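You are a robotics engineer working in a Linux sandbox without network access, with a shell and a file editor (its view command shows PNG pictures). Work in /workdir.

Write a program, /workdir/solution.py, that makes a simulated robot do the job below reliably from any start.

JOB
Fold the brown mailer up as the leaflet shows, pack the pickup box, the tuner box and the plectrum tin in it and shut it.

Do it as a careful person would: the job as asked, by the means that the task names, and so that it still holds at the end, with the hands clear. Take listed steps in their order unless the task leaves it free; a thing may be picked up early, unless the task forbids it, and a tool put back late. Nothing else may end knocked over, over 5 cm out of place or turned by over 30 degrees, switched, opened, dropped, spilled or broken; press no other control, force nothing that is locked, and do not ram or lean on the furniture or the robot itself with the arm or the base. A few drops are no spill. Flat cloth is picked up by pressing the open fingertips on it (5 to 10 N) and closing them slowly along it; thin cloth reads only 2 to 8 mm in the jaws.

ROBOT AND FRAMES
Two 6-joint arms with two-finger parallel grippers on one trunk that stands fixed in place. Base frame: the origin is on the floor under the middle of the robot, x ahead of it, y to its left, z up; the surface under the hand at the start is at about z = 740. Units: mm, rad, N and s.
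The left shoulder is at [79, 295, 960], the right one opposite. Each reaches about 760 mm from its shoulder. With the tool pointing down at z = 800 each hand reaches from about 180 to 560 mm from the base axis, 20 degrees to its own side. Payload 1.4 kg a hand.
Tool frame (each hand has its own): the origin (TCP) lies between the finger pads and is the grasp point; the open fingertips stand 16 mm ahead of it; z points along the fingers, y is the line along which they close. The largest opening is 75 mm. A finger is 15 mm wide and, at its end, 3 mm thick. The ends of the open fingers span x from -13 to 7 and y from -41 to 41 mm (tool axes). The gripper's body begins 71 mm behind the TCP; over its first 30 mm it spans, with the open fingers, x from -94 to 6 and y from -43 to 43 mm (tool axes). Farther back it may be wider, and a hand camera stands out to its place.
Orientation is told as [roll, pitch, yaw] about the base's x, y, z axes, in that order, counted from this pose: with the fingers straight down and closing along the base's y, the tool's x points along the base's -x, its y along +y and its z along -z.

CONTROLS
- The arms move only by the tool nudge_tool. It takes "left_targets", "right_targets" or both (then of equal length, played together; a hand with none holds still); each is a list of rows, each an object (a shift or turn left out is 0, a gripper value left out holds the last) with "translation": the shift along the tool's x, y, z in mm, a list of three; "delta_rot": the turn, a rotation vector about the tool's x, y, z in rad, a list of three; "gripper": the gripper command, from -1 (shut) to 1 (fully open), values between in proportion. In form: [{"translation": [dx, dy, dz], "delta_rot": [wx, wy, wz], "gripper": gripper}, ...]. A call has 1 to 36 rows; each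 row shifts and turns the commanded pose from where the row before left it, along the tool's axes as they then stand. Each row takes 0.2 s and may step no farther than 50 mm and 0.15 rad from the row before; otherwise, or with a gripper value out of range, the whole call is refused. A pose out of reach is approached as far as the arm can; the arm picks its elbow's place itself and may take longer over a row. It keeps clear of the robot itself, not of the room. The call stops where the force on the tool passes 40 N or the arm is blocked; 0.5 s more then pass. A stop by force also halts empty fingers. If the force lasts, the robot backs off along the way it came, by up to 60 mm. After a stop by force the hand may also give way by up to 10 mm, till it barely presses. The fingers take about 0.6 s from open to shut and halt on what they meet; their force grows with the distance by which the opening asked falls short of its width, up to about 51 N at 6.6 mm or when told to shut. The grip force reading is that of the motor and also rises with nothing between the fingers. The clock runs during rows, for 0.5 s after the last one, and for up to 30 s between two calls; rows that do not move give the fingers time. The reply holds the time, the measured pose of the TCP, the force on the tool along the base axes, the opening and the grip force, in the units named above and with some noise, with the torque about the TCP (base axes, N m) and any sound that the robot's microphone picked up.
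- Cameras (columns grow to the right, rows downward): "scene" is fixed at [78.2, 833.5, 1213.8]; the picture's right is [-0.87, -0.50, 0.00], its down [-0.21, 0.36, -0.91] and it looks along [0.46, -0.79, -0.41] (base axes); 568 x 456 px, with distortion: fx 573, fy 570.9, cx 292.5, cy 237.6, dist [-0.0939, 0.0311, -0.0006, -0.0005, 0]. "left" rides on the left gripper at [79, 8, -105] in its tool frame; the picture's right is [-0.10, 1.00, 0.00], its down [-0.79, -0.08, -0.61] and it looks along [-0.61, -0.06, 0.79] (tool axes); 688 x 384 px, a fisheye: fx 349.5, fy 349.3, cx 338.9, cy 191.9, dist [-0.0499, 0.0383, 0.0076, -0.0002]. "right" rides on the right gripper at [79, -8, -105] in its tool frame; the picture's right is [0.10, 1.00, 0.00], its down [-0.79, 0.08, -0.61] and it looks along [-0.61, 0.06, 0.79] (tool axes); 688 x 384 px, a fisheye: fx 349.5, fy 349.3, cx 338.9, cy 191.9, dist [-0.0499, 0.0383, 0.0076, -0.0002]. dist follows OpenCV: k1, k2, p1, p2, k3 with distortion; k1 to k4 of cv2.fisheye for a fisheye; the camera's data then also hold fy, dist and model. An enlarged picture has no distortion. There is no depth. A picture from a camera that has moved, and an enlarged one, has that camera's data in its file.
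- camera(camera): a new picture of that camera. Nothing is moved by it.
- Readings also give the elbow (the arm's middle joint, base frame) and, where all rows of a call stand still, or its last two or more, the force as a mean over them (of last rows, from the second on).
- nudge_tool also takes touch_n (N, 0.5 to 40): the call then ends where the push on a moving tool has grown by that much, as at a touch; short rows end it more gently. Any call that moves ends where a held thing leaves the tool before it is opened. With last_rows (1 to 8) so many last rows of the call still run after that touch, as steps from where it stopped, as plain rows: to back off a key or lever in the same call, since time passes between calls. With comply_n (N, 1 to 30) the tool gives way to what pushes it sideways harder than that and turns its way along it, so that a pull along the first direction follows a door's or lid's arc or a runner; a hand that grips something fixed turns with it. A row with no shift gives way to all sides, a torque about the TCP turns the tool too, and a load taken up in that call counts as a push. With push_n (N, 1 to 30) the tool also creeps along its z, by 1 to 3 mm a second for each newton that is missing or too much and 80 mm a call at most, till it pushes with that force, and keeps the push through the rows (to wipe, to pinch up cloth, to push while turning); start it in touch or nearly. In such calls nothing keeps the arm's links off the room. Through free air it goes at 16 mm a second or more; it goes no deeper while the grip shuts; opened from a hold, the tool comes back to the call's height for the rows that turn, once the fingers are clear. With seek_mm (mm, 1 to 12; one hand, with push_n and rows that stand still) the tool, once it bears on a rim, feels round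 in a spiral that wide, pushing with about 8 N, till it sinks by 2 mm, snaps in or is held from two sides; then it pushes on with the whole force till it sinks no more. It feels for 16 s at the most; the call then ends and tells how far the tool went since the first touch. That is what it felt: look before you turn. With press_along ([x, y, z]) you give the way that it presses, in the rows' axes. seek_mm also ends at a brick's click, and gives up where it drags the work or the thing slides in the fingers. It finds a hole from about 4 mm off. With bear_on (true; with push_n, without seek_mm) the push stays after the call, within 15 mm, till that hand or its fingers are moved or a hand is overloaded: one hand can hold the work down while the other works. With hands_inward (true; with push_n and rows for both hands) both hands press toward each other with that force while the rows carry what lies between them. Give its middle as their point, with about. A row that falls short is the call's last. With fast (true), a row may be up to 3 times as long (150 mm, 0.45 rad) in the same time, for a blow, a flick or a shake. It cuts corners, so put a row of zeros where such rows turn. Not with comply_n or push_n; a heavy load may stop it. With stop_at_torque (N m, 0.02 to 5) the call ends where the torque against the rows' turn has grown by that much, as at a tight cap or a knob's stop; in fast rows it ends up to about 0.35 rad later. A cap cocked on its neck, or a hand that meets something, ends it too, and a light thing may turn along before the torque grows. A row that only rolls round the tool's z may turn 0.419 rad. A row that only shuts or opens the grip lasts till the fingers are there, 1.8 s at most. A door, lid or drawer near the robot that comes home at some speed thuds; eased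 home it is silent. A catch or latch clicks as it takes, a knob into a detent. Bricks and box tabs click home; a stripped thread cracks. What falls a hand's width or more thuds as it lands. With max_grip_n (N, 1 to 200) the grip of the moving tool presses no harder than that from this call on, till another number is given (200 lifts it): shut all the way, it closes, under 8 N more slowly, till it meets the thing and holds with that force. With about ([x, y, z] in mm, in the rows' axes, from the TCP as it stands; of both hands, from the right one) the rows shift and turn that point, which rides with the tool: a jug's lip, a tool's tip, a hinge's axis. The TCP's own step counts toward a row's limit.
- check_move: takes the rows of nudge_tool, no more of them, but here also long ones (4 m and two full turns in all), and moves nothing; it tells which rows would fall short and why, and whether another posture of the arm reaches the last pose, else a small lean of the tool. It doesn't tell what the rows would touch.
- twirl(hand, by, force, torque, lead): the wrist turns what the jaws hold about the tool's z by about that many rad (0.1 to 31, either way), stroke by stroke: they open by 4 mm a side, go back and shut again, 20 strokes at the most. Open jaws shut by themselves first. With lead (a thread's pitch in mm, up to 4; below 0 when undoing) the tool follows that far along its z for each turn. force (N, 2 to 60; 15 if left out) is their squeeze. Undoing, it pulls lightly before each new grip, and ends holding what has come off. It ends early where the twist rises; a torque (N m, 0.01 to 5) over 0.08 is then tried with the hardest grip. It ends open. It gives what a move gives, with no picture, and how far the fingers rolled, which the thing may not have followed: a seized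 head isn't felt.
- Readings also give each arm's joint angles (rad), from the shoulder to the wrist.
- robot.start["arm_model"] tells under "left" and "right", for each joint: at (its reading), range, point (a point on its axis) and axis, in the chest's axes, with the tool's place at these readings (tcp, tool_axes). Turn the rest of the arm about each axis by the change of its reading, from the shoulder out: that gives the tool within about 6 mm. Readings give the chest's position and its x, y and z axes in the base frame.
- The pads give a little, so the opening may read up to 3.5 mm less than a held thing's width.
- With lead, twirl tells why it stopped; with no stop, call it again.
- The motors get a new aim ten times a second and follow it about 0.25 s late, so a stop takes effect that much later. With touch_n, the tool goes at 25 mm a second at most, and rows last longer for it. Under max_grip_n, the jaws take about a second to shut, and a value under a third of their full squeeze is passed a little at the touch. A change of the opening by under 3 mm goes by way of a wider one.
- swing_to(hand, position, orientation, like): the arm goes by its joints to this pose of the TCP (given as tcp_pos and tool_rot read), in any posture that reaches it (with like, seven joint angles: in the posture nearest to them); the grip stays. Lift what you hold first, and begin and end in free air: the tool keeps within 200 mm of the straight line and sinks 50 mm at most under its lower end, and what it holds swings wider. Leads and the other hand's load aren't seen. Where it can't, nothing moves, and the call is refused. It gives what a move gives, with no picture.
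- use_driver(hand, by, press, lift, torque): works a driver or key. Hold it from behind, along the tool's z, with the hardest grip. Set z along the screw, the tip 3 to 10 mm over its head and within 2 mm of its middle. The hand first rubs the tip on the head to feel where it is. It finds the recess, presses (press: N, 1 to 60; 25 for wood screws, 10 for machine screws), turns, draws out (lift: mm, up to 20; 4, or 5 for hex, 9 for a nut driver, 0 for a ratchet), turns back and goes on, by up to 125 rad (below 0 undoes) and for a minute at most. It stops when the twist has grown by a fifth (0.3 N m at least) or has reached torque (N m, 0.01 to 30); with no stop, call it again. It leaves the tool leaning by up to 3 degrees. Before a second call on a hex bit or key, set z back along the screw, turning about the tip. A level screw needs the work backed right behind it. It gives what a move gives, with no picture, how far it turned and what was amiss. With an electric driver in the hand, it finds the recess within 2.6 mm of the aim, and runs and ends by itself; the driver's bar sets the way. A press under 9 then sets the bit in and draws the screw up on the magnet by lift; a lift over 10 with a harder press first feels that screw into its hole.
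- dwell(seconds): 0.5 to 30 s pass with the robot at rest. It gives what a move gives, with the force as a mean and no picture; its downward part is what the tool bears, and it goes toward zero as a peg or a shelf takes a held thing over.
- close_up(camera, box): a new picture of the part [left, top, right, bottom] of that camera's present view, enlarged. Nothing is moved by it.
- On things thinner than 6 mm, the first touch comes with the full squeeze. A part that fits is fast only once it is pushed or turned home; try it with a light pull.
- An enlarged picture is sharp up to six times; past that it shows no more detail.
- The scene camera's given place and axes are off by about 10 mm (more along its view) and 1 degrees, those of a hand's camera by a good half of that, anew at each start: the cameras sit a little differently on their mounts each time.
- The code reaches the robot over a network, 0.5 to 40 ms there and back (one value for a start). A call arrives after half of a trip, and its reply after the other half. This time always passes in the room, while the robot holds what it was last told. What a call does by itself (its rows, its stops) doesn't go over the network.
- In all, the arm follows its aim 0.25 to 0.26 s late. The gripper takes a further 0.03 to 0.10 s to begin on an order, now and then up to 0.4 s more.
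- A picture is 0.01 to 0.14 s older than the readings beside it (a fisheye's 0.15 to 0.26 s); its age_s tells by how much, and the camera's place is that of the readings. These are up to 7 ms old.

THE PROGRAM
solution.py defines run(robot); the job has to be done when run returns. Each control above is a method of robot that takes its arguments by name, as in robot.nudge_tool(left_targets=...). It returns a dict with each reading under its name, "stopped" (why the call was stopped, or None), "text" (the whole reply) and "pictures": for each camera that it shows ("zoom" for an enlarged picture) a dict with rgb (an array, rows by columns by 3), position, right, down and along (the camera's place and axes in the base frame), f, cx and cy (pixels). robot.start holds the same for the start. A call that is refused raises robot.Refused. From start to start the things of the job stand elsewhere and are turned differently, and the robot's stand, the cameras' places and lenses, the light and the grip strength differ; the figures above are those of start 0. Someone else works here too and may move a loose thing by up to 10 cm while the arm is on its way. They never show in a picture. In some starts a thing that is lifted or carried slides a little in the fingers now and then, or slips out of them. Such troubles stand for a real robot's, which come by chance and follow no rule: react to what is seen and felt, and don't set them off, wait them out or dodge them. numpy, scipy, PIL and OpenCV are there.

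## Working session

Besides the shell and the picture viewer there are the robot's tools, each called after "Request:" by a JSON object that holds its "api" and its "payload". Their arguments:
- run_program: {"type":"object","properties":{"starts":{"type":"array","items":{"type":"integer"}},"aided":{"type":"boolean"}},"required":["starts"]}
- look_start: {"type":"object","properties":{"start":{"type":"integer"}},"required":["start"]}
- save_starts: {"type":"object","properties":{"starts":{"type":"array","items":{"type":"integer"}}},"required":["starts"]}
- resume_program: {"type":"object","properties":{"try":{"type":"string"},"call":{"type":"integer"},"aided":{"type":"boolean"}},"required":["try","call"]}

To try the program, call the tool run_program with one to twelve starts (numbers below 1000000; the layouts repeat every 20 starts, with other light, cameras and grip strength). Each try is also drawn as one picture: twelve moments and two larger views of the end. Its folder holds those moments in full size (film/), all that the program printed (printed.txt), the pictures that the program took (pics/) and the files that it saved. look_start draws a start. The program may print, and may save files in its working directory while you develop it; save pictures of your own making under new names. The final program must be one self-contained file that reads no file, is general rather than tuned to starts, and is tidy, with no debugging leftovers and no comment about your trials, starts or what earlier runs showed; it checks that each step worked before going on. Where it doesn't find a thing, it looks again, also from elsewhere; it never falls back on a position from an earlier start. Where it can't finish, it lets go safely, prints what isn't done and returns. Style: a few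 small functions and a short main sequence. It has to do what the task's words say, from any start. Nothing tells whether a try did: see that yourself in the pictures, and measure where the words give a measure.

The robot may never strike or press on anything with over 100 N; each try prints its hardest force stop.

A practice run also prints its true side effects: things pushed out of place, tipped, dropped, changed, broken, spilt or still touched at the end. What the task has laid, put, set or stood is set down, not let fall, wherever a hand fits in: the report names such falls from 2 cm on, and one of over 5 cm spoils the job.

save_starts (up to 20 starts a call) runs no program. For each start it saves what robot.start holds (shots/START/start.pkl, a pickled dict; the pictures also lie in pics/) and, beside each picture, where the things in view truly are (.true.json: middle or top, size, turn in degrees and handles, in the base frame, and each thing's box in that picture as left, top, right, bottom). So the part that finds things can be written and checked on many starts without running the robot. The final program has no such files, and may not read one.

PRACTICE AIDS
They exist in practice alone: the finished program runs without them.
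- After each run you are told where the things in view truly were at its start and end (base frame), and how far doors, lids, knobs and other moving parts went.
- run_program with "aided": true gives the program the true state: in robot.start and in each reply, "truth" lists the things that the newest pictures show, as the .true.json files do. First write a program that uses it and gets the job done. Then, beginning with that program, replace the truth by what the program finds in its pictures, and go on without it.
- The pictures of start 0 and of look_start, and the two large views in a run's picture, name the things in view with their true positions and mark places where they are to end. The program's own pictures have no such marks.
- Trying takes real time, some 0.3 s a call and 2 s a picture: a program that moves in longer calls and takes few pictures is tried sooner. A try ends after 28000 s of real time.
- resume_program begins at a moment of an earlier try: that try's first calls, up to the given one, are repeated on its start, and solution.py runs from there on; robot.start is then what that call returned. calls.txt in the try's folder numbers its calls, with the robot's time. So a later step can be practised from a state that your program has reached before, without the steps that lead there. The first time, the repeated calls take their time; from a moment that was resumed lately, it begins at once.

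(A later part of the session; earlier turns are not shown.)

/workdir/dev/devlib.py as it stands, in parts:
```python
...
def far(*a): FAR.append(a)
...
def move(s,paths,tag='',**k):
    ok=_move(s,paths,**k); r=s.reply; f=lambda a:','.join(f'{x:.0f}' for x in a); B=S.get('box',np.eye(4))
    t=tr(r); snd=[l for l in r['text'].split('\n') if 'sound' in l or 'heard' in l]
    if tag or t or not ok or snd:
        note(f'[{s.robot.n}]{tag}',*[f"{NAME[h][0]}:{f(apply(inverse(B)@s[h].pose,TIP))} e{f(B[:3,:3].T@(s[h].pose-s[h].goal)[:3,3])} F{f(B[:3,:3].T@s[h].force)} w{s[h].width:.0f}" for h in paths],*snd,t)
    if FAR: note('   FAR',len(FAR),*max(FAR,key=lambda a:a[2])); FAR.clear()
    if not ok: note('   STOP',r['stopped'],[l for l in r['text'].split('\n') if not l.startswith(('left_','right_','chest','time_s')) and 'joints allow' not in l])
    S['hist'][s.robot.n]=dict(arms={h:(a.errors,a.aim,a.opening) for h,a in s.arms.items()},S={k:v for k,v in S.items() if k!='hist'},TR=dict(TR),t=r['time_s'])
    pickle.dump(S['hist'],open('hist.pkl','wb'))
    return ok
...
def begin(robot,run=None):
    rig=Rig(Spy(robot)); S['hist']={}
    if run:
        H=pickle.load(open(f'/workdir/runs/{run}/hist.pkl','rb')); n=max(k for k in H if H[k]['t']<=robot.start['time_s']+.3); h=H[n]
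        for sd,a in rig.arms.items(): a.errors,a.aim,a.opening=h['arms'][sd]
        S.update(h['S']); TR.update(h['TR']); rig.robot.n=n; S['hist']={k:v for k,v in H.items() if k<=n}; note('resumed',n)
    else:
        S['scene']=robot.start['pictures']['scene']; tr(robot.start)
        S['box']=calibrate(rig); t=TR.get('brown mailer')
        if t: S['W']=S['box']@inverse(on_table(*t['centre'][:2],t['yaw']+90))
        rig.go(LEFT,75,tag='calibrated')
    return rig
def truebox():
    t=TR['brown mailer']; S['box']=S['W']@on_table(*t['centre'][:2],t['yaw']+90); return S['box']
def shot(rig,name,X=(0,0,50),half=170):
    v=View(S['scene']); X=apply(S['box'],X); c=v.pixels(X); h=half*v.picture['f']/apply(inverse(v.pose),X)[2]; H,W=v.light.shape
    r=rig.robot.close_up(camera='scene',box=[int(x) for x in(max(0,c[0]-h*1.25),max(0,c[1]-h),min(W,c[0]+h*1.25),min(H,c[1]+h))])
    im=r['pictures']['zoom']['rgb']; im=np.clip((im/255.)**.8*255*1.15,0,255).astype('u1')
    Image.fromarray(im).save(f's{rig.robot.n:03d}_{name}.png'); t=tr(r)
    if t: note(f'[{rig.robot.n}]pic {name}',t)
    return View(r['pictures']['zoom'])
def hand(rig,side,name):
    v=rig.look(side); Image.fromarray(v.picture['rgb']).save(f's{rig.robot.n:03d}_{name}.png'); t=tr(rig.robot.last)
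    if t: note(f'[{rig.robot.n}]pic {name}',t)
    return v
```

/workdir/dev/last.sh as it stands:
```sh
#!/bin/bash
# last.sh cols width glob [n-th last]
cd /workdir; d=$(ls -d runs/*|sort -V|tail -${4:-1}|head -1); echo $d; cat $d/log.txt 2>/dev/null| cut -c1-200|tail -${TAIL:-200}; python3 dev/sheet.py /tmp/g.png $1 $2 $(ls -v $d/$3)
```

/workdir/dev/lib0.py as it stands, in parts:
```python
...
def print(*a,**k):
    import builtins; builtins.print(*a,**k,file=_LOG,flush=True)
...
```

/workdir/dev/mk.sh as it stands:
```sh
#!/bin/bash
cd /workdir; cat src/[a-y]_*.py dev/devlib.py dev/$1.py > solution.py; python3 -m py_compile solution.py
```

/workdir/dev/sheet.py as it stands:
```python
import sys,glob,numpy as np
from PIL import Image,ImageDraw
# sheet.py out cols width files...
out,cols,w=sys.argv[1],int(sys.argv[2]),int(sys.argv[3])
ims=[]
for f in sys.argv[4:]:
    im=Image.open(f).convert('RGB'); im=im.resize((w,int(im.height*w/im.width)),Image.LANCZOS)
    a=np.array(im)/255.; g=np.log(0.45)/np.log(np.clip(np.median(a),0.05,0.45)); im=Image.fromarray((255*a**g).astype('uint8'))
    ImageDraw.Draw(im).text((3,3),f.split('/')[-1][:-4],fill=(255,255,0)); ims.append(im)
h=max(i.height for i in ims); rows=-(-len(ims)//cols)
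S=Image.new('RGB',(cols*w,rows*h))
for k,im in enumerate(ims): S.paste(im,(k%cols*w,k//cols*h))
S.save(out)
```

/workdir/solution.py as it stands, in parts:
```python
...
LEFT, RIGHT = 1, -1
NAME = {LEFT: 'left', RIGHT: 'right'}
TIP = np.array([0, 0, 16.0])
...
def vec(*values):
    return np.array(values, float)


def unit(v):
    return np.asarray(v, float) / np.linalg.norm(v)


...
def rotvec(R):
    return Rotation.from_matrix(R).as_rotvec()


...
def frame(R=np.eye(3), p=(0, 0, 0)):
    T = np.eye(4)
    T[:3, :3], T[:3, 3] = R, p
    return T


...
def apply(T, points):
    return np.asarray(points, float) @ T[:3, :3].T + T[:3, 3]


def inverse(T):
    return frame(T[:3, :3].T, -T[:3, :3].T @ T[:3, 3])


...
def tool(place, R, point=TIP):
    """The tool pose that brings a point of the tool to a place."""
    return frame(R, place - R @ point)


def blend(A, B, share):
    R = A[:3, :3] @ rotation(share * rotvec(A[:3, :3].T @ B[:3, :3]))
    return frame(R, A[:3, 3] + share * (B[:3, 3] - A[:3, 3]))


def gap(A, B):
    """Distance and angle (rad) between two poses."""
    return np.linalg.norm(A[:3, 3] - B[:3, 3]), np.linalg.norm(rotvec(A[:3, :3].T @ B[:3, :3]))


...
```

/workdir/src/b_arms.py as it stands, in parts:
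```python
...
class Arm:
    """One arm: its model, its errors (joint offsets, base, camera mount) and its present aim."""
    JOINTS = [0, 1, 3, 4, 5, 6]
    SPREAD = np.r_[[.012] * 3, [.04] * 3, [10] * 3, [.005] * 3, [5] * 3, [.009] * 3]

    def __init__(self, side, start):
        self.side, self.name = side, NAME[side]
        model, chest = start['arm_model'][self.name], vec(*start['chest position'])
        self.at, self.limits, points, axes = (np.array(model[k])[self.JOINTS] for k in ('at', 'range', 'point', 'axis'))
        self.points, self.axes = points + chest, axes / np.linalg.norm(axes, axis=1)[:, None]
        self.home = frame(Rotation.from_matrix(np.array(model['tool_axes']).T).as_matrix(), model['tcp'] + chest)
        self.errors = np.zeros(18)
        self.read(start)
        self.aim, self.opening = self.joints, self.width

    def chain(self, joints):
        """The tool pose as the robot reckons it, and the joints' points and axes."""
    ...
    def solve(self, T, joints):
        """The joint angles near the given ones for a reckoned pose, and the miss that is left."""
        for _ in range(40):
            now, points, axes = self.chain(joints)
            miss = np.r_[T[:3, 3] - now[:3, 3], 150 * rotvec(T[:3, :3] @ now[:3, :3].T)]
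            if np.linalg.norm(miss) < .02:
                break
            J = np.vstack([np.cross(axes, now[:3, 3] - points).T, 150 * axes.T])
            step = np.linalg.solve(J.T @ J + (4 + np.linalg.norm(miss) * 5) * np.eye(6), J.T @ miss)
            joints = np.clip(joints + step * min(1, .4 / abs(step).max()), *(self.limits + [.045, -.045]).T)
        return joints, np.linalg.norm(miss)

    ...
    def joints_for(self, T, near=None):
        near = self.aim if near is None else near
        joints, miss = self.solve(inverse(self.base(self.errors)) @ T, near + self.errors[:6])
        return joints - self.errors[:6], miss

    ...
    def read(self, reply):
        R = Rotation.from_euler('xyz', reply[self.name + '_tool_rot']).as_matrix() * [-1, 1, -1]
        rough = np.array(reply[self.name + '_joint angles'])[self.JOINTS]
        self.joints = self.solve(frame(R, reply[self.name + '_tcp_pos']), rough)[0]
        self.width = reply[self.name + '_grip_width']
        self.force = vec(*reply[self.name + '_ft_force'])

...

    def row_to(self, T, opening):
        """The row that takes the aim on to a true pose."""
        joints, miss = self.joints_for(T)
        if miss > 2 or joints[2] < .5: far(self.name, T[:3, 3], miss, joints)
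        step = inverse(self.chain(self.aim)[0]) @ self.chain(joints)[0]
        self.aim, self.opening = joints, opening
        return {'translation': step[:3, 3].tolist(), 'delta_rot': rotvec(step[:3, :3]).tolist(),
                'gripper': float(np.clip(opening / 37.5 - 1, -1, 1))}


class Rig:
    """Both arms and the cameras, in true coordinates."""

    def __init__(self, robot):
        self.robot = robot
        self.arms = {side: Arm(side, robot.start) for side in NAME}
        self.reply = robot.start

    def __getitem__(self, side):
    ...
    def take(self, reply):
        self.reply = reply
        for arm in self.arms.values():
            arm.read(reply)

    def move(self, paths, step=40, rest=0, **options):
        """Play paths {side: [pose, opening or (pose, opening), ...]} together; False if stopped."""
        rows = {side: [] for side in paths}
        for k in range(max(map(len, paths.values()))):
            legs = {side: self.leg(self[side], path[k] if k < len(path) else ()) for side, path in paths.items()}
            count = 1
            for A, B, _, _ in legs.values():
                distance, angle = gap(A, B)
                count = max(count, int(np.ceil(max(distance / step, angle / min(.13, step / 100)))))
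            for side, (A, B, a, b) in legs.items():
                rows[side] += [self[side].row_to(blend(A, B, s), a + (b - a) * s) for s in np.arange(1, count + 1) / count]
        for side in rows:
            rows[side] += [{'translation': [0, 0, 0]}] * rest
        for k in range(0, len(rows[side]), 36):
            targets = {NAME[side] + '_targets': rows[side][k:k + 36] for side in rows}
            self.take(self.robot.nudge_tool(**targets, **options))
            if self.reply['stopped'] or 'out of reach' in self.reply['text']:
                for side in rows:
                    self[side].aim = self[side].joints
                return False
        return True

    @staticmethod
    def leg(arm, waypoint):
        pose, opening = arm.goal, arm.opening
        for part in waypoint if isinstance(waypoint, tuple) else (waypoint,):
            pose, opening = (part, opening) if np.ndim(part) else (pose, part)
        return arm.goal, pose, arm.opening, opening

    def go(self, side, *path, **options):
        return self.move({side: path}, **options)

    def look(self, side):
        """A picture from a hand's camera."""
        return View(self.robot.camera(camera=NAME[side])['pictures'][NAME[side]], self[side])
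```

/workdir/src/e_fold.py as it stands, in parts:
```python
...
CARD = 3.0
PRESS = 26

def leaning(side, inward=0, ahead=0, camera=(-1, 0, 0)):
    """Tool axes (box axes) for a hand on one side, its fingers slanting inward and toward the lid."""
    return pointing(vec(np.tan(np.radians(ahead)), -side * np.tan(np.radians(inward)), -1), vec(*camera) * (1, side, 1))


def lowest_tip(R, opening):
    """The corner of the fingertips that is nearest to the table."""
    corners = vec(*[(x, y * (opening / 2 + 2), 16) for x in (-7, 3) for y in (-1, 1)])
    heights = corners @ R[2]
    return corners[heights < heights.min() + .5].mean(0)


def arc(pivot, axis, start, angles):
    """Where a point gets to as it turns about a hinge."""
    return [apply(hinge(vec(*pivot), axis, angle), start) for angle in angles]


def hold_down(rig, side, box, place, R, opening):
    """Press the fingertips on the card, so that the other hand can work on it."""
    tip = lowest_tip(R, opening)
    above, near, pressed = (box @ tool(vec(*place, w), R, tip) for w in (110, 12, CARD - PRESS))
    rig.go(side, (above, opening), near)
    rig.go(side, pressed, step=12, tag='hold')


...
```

```bash
cd /workdir; python3 - <<'E'
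s=open('src/b_arms.py').read()
s=s.replace("""    SPREAD =""","""    STIFFNESS = vec(80, 80, 80, 10, 10, 10) * 1000
    SPREAD =""")
s=s.replace("""        self.aim, self.opening = self.joints, self.width
""","""        self.opening = self.width
        self.relax()

    def relax(self):
        self.aim = self.sent = self.joints
        self.push = np.zeros(3)
""")
a=s.index("    def row_to("); b=s.index("class Rig")
s=s[:a]+'''    def head_for(self, T, push):
        """Aim at a true pose; gives the joint angles to ask for so that the fingertips push with a force there."""
        self.aim, miss = self.joints_for(T)
        if miss > 2 or self.aim[2] < .5: far(self.name, T[:3, 3], miss, self.aim)
        self.push = push
        pose, points, axes = self.chain(self.aim)
        give = np.cross(axes, apply(pose, TIP) - points) @ push / self.STIFFNESS
        return np.clip(self.aim + give, *self.range)

    def row(self, joints, opening):
        step = inverse(self.chain(self.sent)[0]) @ self.chain(joints)[0]
        self.sent, self.opening = joints, opening
        return {'translation': step[:3, 3].tolist(), 'delta_rot': rotvec(step[:3, :3]).tolist(),
                'gripper': float(np.clip(opening / 37.5 - 1, -1, 1))}


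'''+s[b:]
s=s.replace("*(self.limits + [.045, -.045]).T)","*self.range)").replace("self.at, self.limits, points","self.at, limits, points").replace("        self.points, self.axes =","        self.range = (limits + [.045, -.045]).T\n        self.points, self.axes =")
a=s.index("    def move("); b=s.index("    def go(")
s=s[:a]+'''    def move(self, paths, step=40, rest=0, **options):
        """Play paths {side: [waypoint, ...]} together; False if stopped.

        A waypoint is a pose, an opening, a force to push with, or a tuple of these; what it leaves out stays.
        """
        rows = {side: [] for side in paths}
        for k in range(max(map(len, paths.values()))):
            legs = {self[side]: self.leg(self[side], path[k] if k < len(path) else ()) for side, path in paths.items()}
            count = max(self.steps(a[0], b[0], step, np.linalg.norm(a[1] - b[1]) * 2) for a, b in legs.values())
            for share in np.arange(1, count + 1) / count:
                wanted = {arm: arm.head_for(blend(a[0], b[0], share), a[1] + share * (b[1] - a[1]))
                          for arm, (a, b) in legs.items()}
                parts = max(self.steps(arm.chain(arm.sent)[0], arm.chain(q)[0], 44) for arm, q in wanted.items())
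                for arm, (a, b) in legs.items():
                    for joints in np.linspace(arm.sent, wanted[arm], parts + 1)[1:]:
                        rows[arm.side].append(arm.row(joints, a[2] + share * (b[2] - a[2])))
        for side in rows:
            rows[side] += [{'translation': [0, 0, 0]}] * rest
        for k in range(0, len(rows[side]), 36):
            targets = {NAME[side] + '_targets': rows[side][k:k + 36] for side in rows}
            self.take(self.robot.nudge_tool(**targets, **options))
            if self.reply['stopped'] or 'out of reach' in self.reply['text']:
                for side in rows:
                    self[side].relax()
                return False
        return True

    @staticmethod
    def steps(A, B, step, more=0):
        distance, angle = gap(A, B)
        return max(1, int(np.ceil(max((distance + more) / step, angle * 320 / min(44, step * 2.5)))))

    @staticmethod
    def leg(arm, waypoint):
        before = [arm.goal, arm.push, arm.opening]
        after = list(before)
        for part in waypoint if isinstance(waypoint, tuple) else (waypoint,):
            after[2 - np.ndim(part)] = part
        return before, after

'''+s[b:]
s=s.replace("min(44, step * 2.5)","min(step * 2.5, max(step, 40))")
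open('src/b_arms.py','w').write(s)
s=open('dev/devlib.py').read()
s=s.replace("(a.errors,a.aim,a.opening)","(a.errors,a.aim,a.opening,a.sent,a.push)").replace("a.errors,a.aim,a.opening=h['arms'][sd]","v=h['arms'][sd]; a.errors,a.aim,a.opening,a.sent,a.push=v if len(v)>3 else (*v,v[1],np.zeros(3))")
s=s.replace("def shot(rig,name,X=(0,0,50),half=170):\n","def shot(rig,name,X=(0,0,50),half=170):\n    if S.get('fake'): return\n").replace("def hand(rig,side,name):\n","def hand(rig,side,name):\n    if S.get('fake'): return\n")
open('dev/devlib.py','w').write(s)
s=open('src/e_fold.py').read()
s=s[:s.index('def hold_down')].replace("PRESS = 26","DOWN, FREE = vec(0, 0, -1), np.zeros(3)")+'''def hold_down(rig, side, box, place, R, opening, force=15):
    """Press the fingertips on the card, so that the other hand can work on it."""
    tip = lowest_tip(R, opening)
    above, near, touching = (box @ tool(vec(*place, w), R, tip) for w in (110, 12, CARD - 1))
    rig.go(side, (above, opening), near)
    rig.go(side, touching, force * DOWN, step=10, tag='hold')


def let_up(rig, side, height=110):
    rig.go(side, FREE, frame(p=(0, 0, 8)) @ rig[side].goal, step=10)
    rig.go(side, frame(p=(0, 0, height)) @ rig[side].goal)


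def pry(rig, side, box, edge, outward, path, R, opening=25, bite=4):
    """Lift a flat panel by the friction of one fingertip, pushed against its edge."""
    tip, edge, outward = lowest_tip(R, opening), vec(*edge, 0), vec(*outward, 0)
    inward = -box[:3, :3] @ outward

    def at(place):
        return box @ tool(place, R, tip)

    start = edge + 9 * outward
    rig.go(side, (at(start + (0, 0, 60)), opening), at(start + (0, 0, 10)), tag='above')
    rig.go(side, (at(start), 2.5 * DOWN), (at(edge), 2.5 * DOWN + inward), 2.5 * DOWN + bite * inward, step=5, tag='bite')
    rig.go(side, bite * inward - DOWN, *map(at, path), step=10, tag='pried')


def drag(rig, side, box, target):
    """Slide the box that a hand holds down to another place."""
    move, firm = target @ inverse(box), rig[side].push
    way = unit((move @ rig[side].goal - rig[side].goal)[:3, 3])
    rig.go(side, 5 * DOWN, 5 * DOWN + 2.5 * way, move @ rig[side].goal, 5 * DOWN, step=15, tag='drag')
    rig.go(side, (frame(p=(*(rig[side].pose - rig[side].goal)[:2, 3], 0)) @ rig[side].goal, firm), step=15, tag='firm')


'''
open('src/e_fold.py','w').write(s)
E
cat > dev/fake.py <<'E'
"""fake.py run call : dry run of solution.py with perfect arms from a resumed state"""
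import sys,pickle,os,numpy as np
run,call=sys.argv[1],int(sys.argv[2]); os.makedirs('/tmp/fk',exist_ok=True); os.chdir('/tmp/fk')
G={}; exec(compile(open('/workdir/solution.py').read(),'solution.py','exec'),G)
H=pickle.load(open(f'/workdir/runs/{run}/hist.pkl','rb')); h=H[call]
st=pickle.load(open(f"/workdir/shots/{int(run.split('start')[1])%20}/start.pkl",'rb'))
class Fake:
    Refused=ValueError
    def __init__(s):
        s.arms={sd:G['Arm'](sd,st) for sd in(1,-1)}; s.t=h['t']
        for sd,a in s.arms.items(): v=h['arms'][sd]; a.joints=v[3] if len(v)>3 else v[1]; a.width=v[2]
        s.start={**st,**s.reply()}
    def reply(s):
        r={'stopped':None,'text':'','time_s':s.t}
        for a in s.arms.values():
            T=a.chain(a.joints)[0]; n=a.name; q=np.zeros(7); q[a.JOINTS]=a.joints
            r.update({n+'_tcp_pos':T[:3,3],n+'_tool_rot':G['Rotation'].from_matrix(T[:3,:3]*[-1,1,-1]).as_euler('xyz'),n+'_joint angles':q,n+'_grip_width':a.width,n+'_ft_force':[0,0,0],n+'_grasp_force':0})
        return r
    def dwell(s,seconds): return s.reply()
    def nudge_tool(s,**k):
        for a in s.arms.values():
            for row in k.get(a.name+'_targets',[]):
                t,w=np.array(row['translation']),np.array(row.get('delta_rot',[0,0,0]))
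                assert np.linalg.norm(t)<=50 and np.linalg.norm(w)<=.15,row
                a.joints=a.solve(a.chain(a.joints)[0]@G['offset'](np.r_[t,w]),a.joints)[0]
                if 'gripper' in row: a.width=(row['gripper']+1)*37.5
        s.t+=1; return s.reply()
G['S']['fake']=1
try: G['run'](Fake())
finally:
    L=open('log.txt').read().split('\n')
    for i,l in enumerate(L):
        if 'FAR' in l: print(L[i-1][:50],l)
    print('dry run done',L[-2][:30])
E
cat > dev/e6.py <<'E'
def run(robot):
    rig=begin(robot,'014_start4'); B=S['box']; s=RIGHT
    hold_down(rig,-s,B,(-20,-s*45),leaning(-s,25,0,(0,1,0)),45)
    drag(rig,-s,B,B@frame(p=(-55,0,0))); B=truebox() if not S.get('fake') else B@frame(p=(-55,0,0))
    R=leaning(s,0,-6,(0,-1,0))
    pry(rig,s,B,(208,s*86),(1,0),arc((51.5,0,1.5),(0,-1,0),(208,s*86,0),(4,10,18,26)),R,70)
    shot(rig,'pried',(120,0,60),200)
    tip=lowest_tip(R,70); R2=leaning(s,0,15,(0,-1,0))
    for a in ((30,45),(60,75),(90,100)):
        rig.go(s,*[(B@tool(p,R2,tip),FREE) for p in arc((51.5,0,1.5),(0,-1,0),(195,s*86,-8),a)],step=20,tag=f'arc{a}')
        shot(rig,'arc',(60,0,100),200)
    rig.go(s,*[B@tool(p,R2,tip) for p in arc((51.5,0,1.5),(0,-1,0),(195,s*86,-8),(85,70,55,40))],step=20,tag=f'back')
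    shot(rig,'back',(60,0,100),200)
E
dev/mk.sh e6; python3 dev/fake.py 014_start4 36
```

```text
[44]arc(30, 45) r:65,-84,86 e-0,-0,-0 F0,0,0 w70     FAR 5 right [415.  -55.6 842.1] 15.1 [0.6 0.4 1.9 0.6 1.7 2. ]
[45]arc(60, 75) r:-1,-86,126 e-0,-0,-0 F0,0,0 w70     FAR 4 right [353.2 -57.4 883.5] 30.7 [0.7 0.2 2.  0.7 1.8 2. ]
[46]arc(90, 100) r:-68,-89,131 e-0,-0,-0 F0,0,0 w7    FAR 5 right [291.3 -59.3 890.3] 51.7 [0.8 0.  2.2 0.7 1.8 2. ]
[47]back r:73,-84,76 e-0,-0,-0 F0,0,0 w70     FAR 12 right [328.9 -58.2 889.5] 38.3 [0.7 0.1 2.1 0.7 1.8 2. ]
dry run done    FAR 12 right [328.9 -58.2 8
```

```bash
cd /workdir; cat > dev/e6.py <<'E'
def run(robot):
    rig=begin(robot,'014_start4'); B=S['box']; s=RIGHT
    hold_down(rig,-s,B,(-20,-s*45),leaning(-s,25,0,(0,1,0)),45)
    drag(rig,-s,B,B@frame(p=(-60,0,0))); B=truebox() if not S.get('fake') else B@frame(p=(-60,0,0))
    R=leaning(s,22,0)
    pry(rig,s,B,(213,s*88),(1,0),arc((51.5,0,1.5),(0,-1,0),(213,s*88,0),(4,10,18,26)),R,0)
    shot(rig,'pried',(120,0,60),200)
    tip=vec(4,0,16); R2=leaning(s,25,15)
    for a in ((30,45),(60,75),(90,100)):
        rig.go(s,*[(B@tool(p,R2,tip),FREE) for p in arc((51.5,0,1.5),(0,-1,0),(195,s*86,-8),a)],step=20,tag=f'arc{a}')
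        shot(rig,'arc',(60,0,100),200)
    rig.go(s,*[B@tool(p,R2,tip) for p in arc((51.5,0,1.5),(0,-1,0),(195,s*86,-8),(85,70,55,40))],step=20,tag=f'back')
    shot(rig,'back',(60,0,100),200)
E
dev/mk.sh e6; python3 dev/fake.py 014_start4 36
```

```text
dry run done [47]back r:111,-86,87 e-0,-0,-
```

Request:
{"api": "resume_program", "payload": {"try": "014_start4", "call": 36, "aided": true}}

```text
start 4: the program ran to its end; ended at 92 s after 16 calls; force stops 2, the hardest at 40 N; side effects: none; picture: runs/017_start4/film.png
truly, at the start (base frame, mm): brown mailer middle [350.0, 23.0, 741.0], turned -88.0 degrees; pickup box middle [485.0, 279.0, 749.0], turned 94.0 degrees; brown mailer inside top [354.0, 23.0, 743.0], turned -88.0 degrees; tuner box middle [460.0, -209.0, 748.0], turned -97.0 degrees; plectrum tin middle [578.0, -170.0, 748.0], turned 2.0 degrees; brown mailer right inner wall middle [355.0, -173.0, 741.0], turned to -0.0 degrees (shut 90.0, open 0.0); brown mailer right wall top middle [354.0, -137.0, 741.0], turned to -0.0 degrees (shut 90.0, open 0.0); brown mailer right outer wall middle [353.0, -99.0, 741.0], turned to -0.0 degrees (shut 90.0, open 0.0); red plug middle [383.0, -325.0, 747.0], turned -90.0 degrees; brown mailer right front ear middle [269.0, -87.0, 741.0], turned to -0.0 degrees (shut 90.0, open 0.0); brown mailer right back ear middle [437.0, -82.0, 741.0], turned to 0.0 degrees (shut 90.0, open 0.0); brown mailer left front ear middle [263.0, 128.0, 741.0], turned to -0.0 degrees (shut 90.0, open 0.0); red patch lead middle [284.0, -355.0, 743.0]; brown mailer front wall middle [265.0, 21.0, 741.0], turned to 0.0 degrees (shut 90.0, open 0.0); red plug middle [383.0, -385.0, 747.0],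 turned -90.0 degrees; brown mailer left outer wall middle [346.0, 146.0, 741.0], turned to -0.0 degrees (shut 90.0, open 0.0)
truly, at the end (base frame, mm): brown mailer middle [303.0, 25.0, 742.0], turned -86.0 degrees; pickup box middle [485.0, 279.0, 749.0], turned 94.0 degrees; brown mailer inside top [307.0, 26.0, 743.0], turned -86.0 degrees; tuner box middle [460.0, -209.0, 748.0], turned -97.0 degrees; plectrum tin middle [578.0, -170.0, 748.0], turned 2.0 degrees; brown mailer front wall middle [218.0, 19.0, 742.0], turned to 0.1 degrees (shut 90.0, open 0.0); brown mailer left outer wall middle [294.0, 148.0, 742.0], turned to -0.0 degrees (shut 90.0, open 0.0); brown mailer right lid wing middle [479.0, -64.0, 742.0], turned to 0.0 degrees (shut 90.0, open 0.0); brown mailer left front ear middle [212.0, 127.0, 742.0], turned to 0.1 degrees (shut 90.0, open 0.0); brown mailer back wall middle [389.0, 32.0, 742.0], turned to -0.0 degrees (shut 90.0, open 0.0); brown mailer left back ear middle [379.0, 139.0, 742.0], turned to 0.0 degrees (shut 90.0, open 0.0); brown mailer left wall top middle [292.0, 185.0, 742.0], turned to 0.0 degrees (shut 90.0, open 0.0); brown mailer lid middle [472.0, 38.0, 742.0], turned to 0.0 degrees (shut 90.0, open 0.0); brown mailer right back ear middle [395.0, -76.0, 742.0], turned to 0.3 degrees (shut 90.0, open 0.0); brown mailer tuck flap middle [552.0, 43.0, 742.0], turned to 0.1 degrees (shut 90.0, open 0.0); brown mailer left inner wall middle [289.0, 221.0, 742.0], turned to 0.0 degrees (shut 90.0, open 0.0)
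truly, parts that move: brown mailer right inner wall turns from 90 (shut) to 0 (open) degrees: -0 at the start, -0 to -0 on the way, -0 at the end; brown mailer right wall top turns from 90 (shut) to 0 (open) degrees: -0 at the start, -0 to -0 on the way, -0 at the end; brown mailer right outer wall turns from 90 (shut) to 0 (open) degrees: -0 at the start, -0 to 0.1 on the way, 0 at the end; brown mailer right front ear turns from 90 (shut) to 0 (open) degrees: -0 at the start, -0 to -0 on the way, 0 at the end; brown mailer right back ear turns from 90 (shut) to 0 (open) degrees: 0 at the start, 0 to 0.3 on the way, 0.3 at the end; brown mailer left front ear turns from 90 (shut) to 0 (open) degrees: -0 at the start, -0 to 0.1 on the way, 0.1 at the end; brown mailer front wall turns from 90 (shut) to 0 (open) degrees: 0 at the start, 0 to 0.1 on the way, 0.1 at the end; brown mailer left outer wall turns from 90 (shut) to 0 (open) degrees: -0 at the start, -0 to -0 on the way, -0 at the end
```

```bash
cd /workdir; dev/last.sh 3 480 's[0-9]*.png'
```

```text
runs/017_start4
resumed 36
[38]hold l:-20,45,5 e-0,3,2 F-1,2,17 w45 
[39]drag l:-67,38,8 e13,-4,4 F2,-0,6 w45 bm@322,20,742,5,0
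[40]firm l:-65,41,6 e2,2,3 F-0,1,14 w45 
[41]above r:207,-93,23 e0,0,0 F-6,-1,1 w0 
   FAR 4 right [546.6 -50.2 815.6] 17.5 [0.4 1.3 0.5 1.2 1.2 0.3]
   STOP stopped in row 12 (right hand): the force on the tool passed its limit at 40 N (the readings are from after the stop); the commanded pose is now the measured one ['stops so far: 1, the hardest
[42]bite r:189,-87,6 e-15,1,6 F2,-1,3 w0 bm@306,24,741,4,0
   FAR 11 right [546.6 -50.2 755.6] 13.6 [0.4 1.4 0.5 1.1 1.2 0.3]
[43]pried r:167,-82,74 e-26,4,3 F4,1,-1 w0 bm@303,25,742,4,0
   FAR 11 right [537.3 -51.  766.9] 7.7 [0.4 1.6 0.1 1.3 1.2 0.2]
[45]arc(30, 45) r:156,-90,9 e0,0,0 F-1,-1,0 w0 
   FAR 10 right [486.6 -56.  851.2] 145.6 [0.4 1.7 0.1 1.5 1.2 0.3]
   STOP stopped in row 4 (right hand): the force on the tool passed its limit at 40 N (the readings are from after the stop); the commanded pose is now the measured one ['stops so far: 2, the hardest 
[47]arc(60, 75) r:103,-87,139 e1,-1,1 F1,0,0 w0 
[49]arc(90, 100) r:39,-88,143 e-0,-1,-2 F3,-0,-0 w0 
[51]back r:168,-84,84 e-3,2,-3 F-4,-2,0 w0 
```

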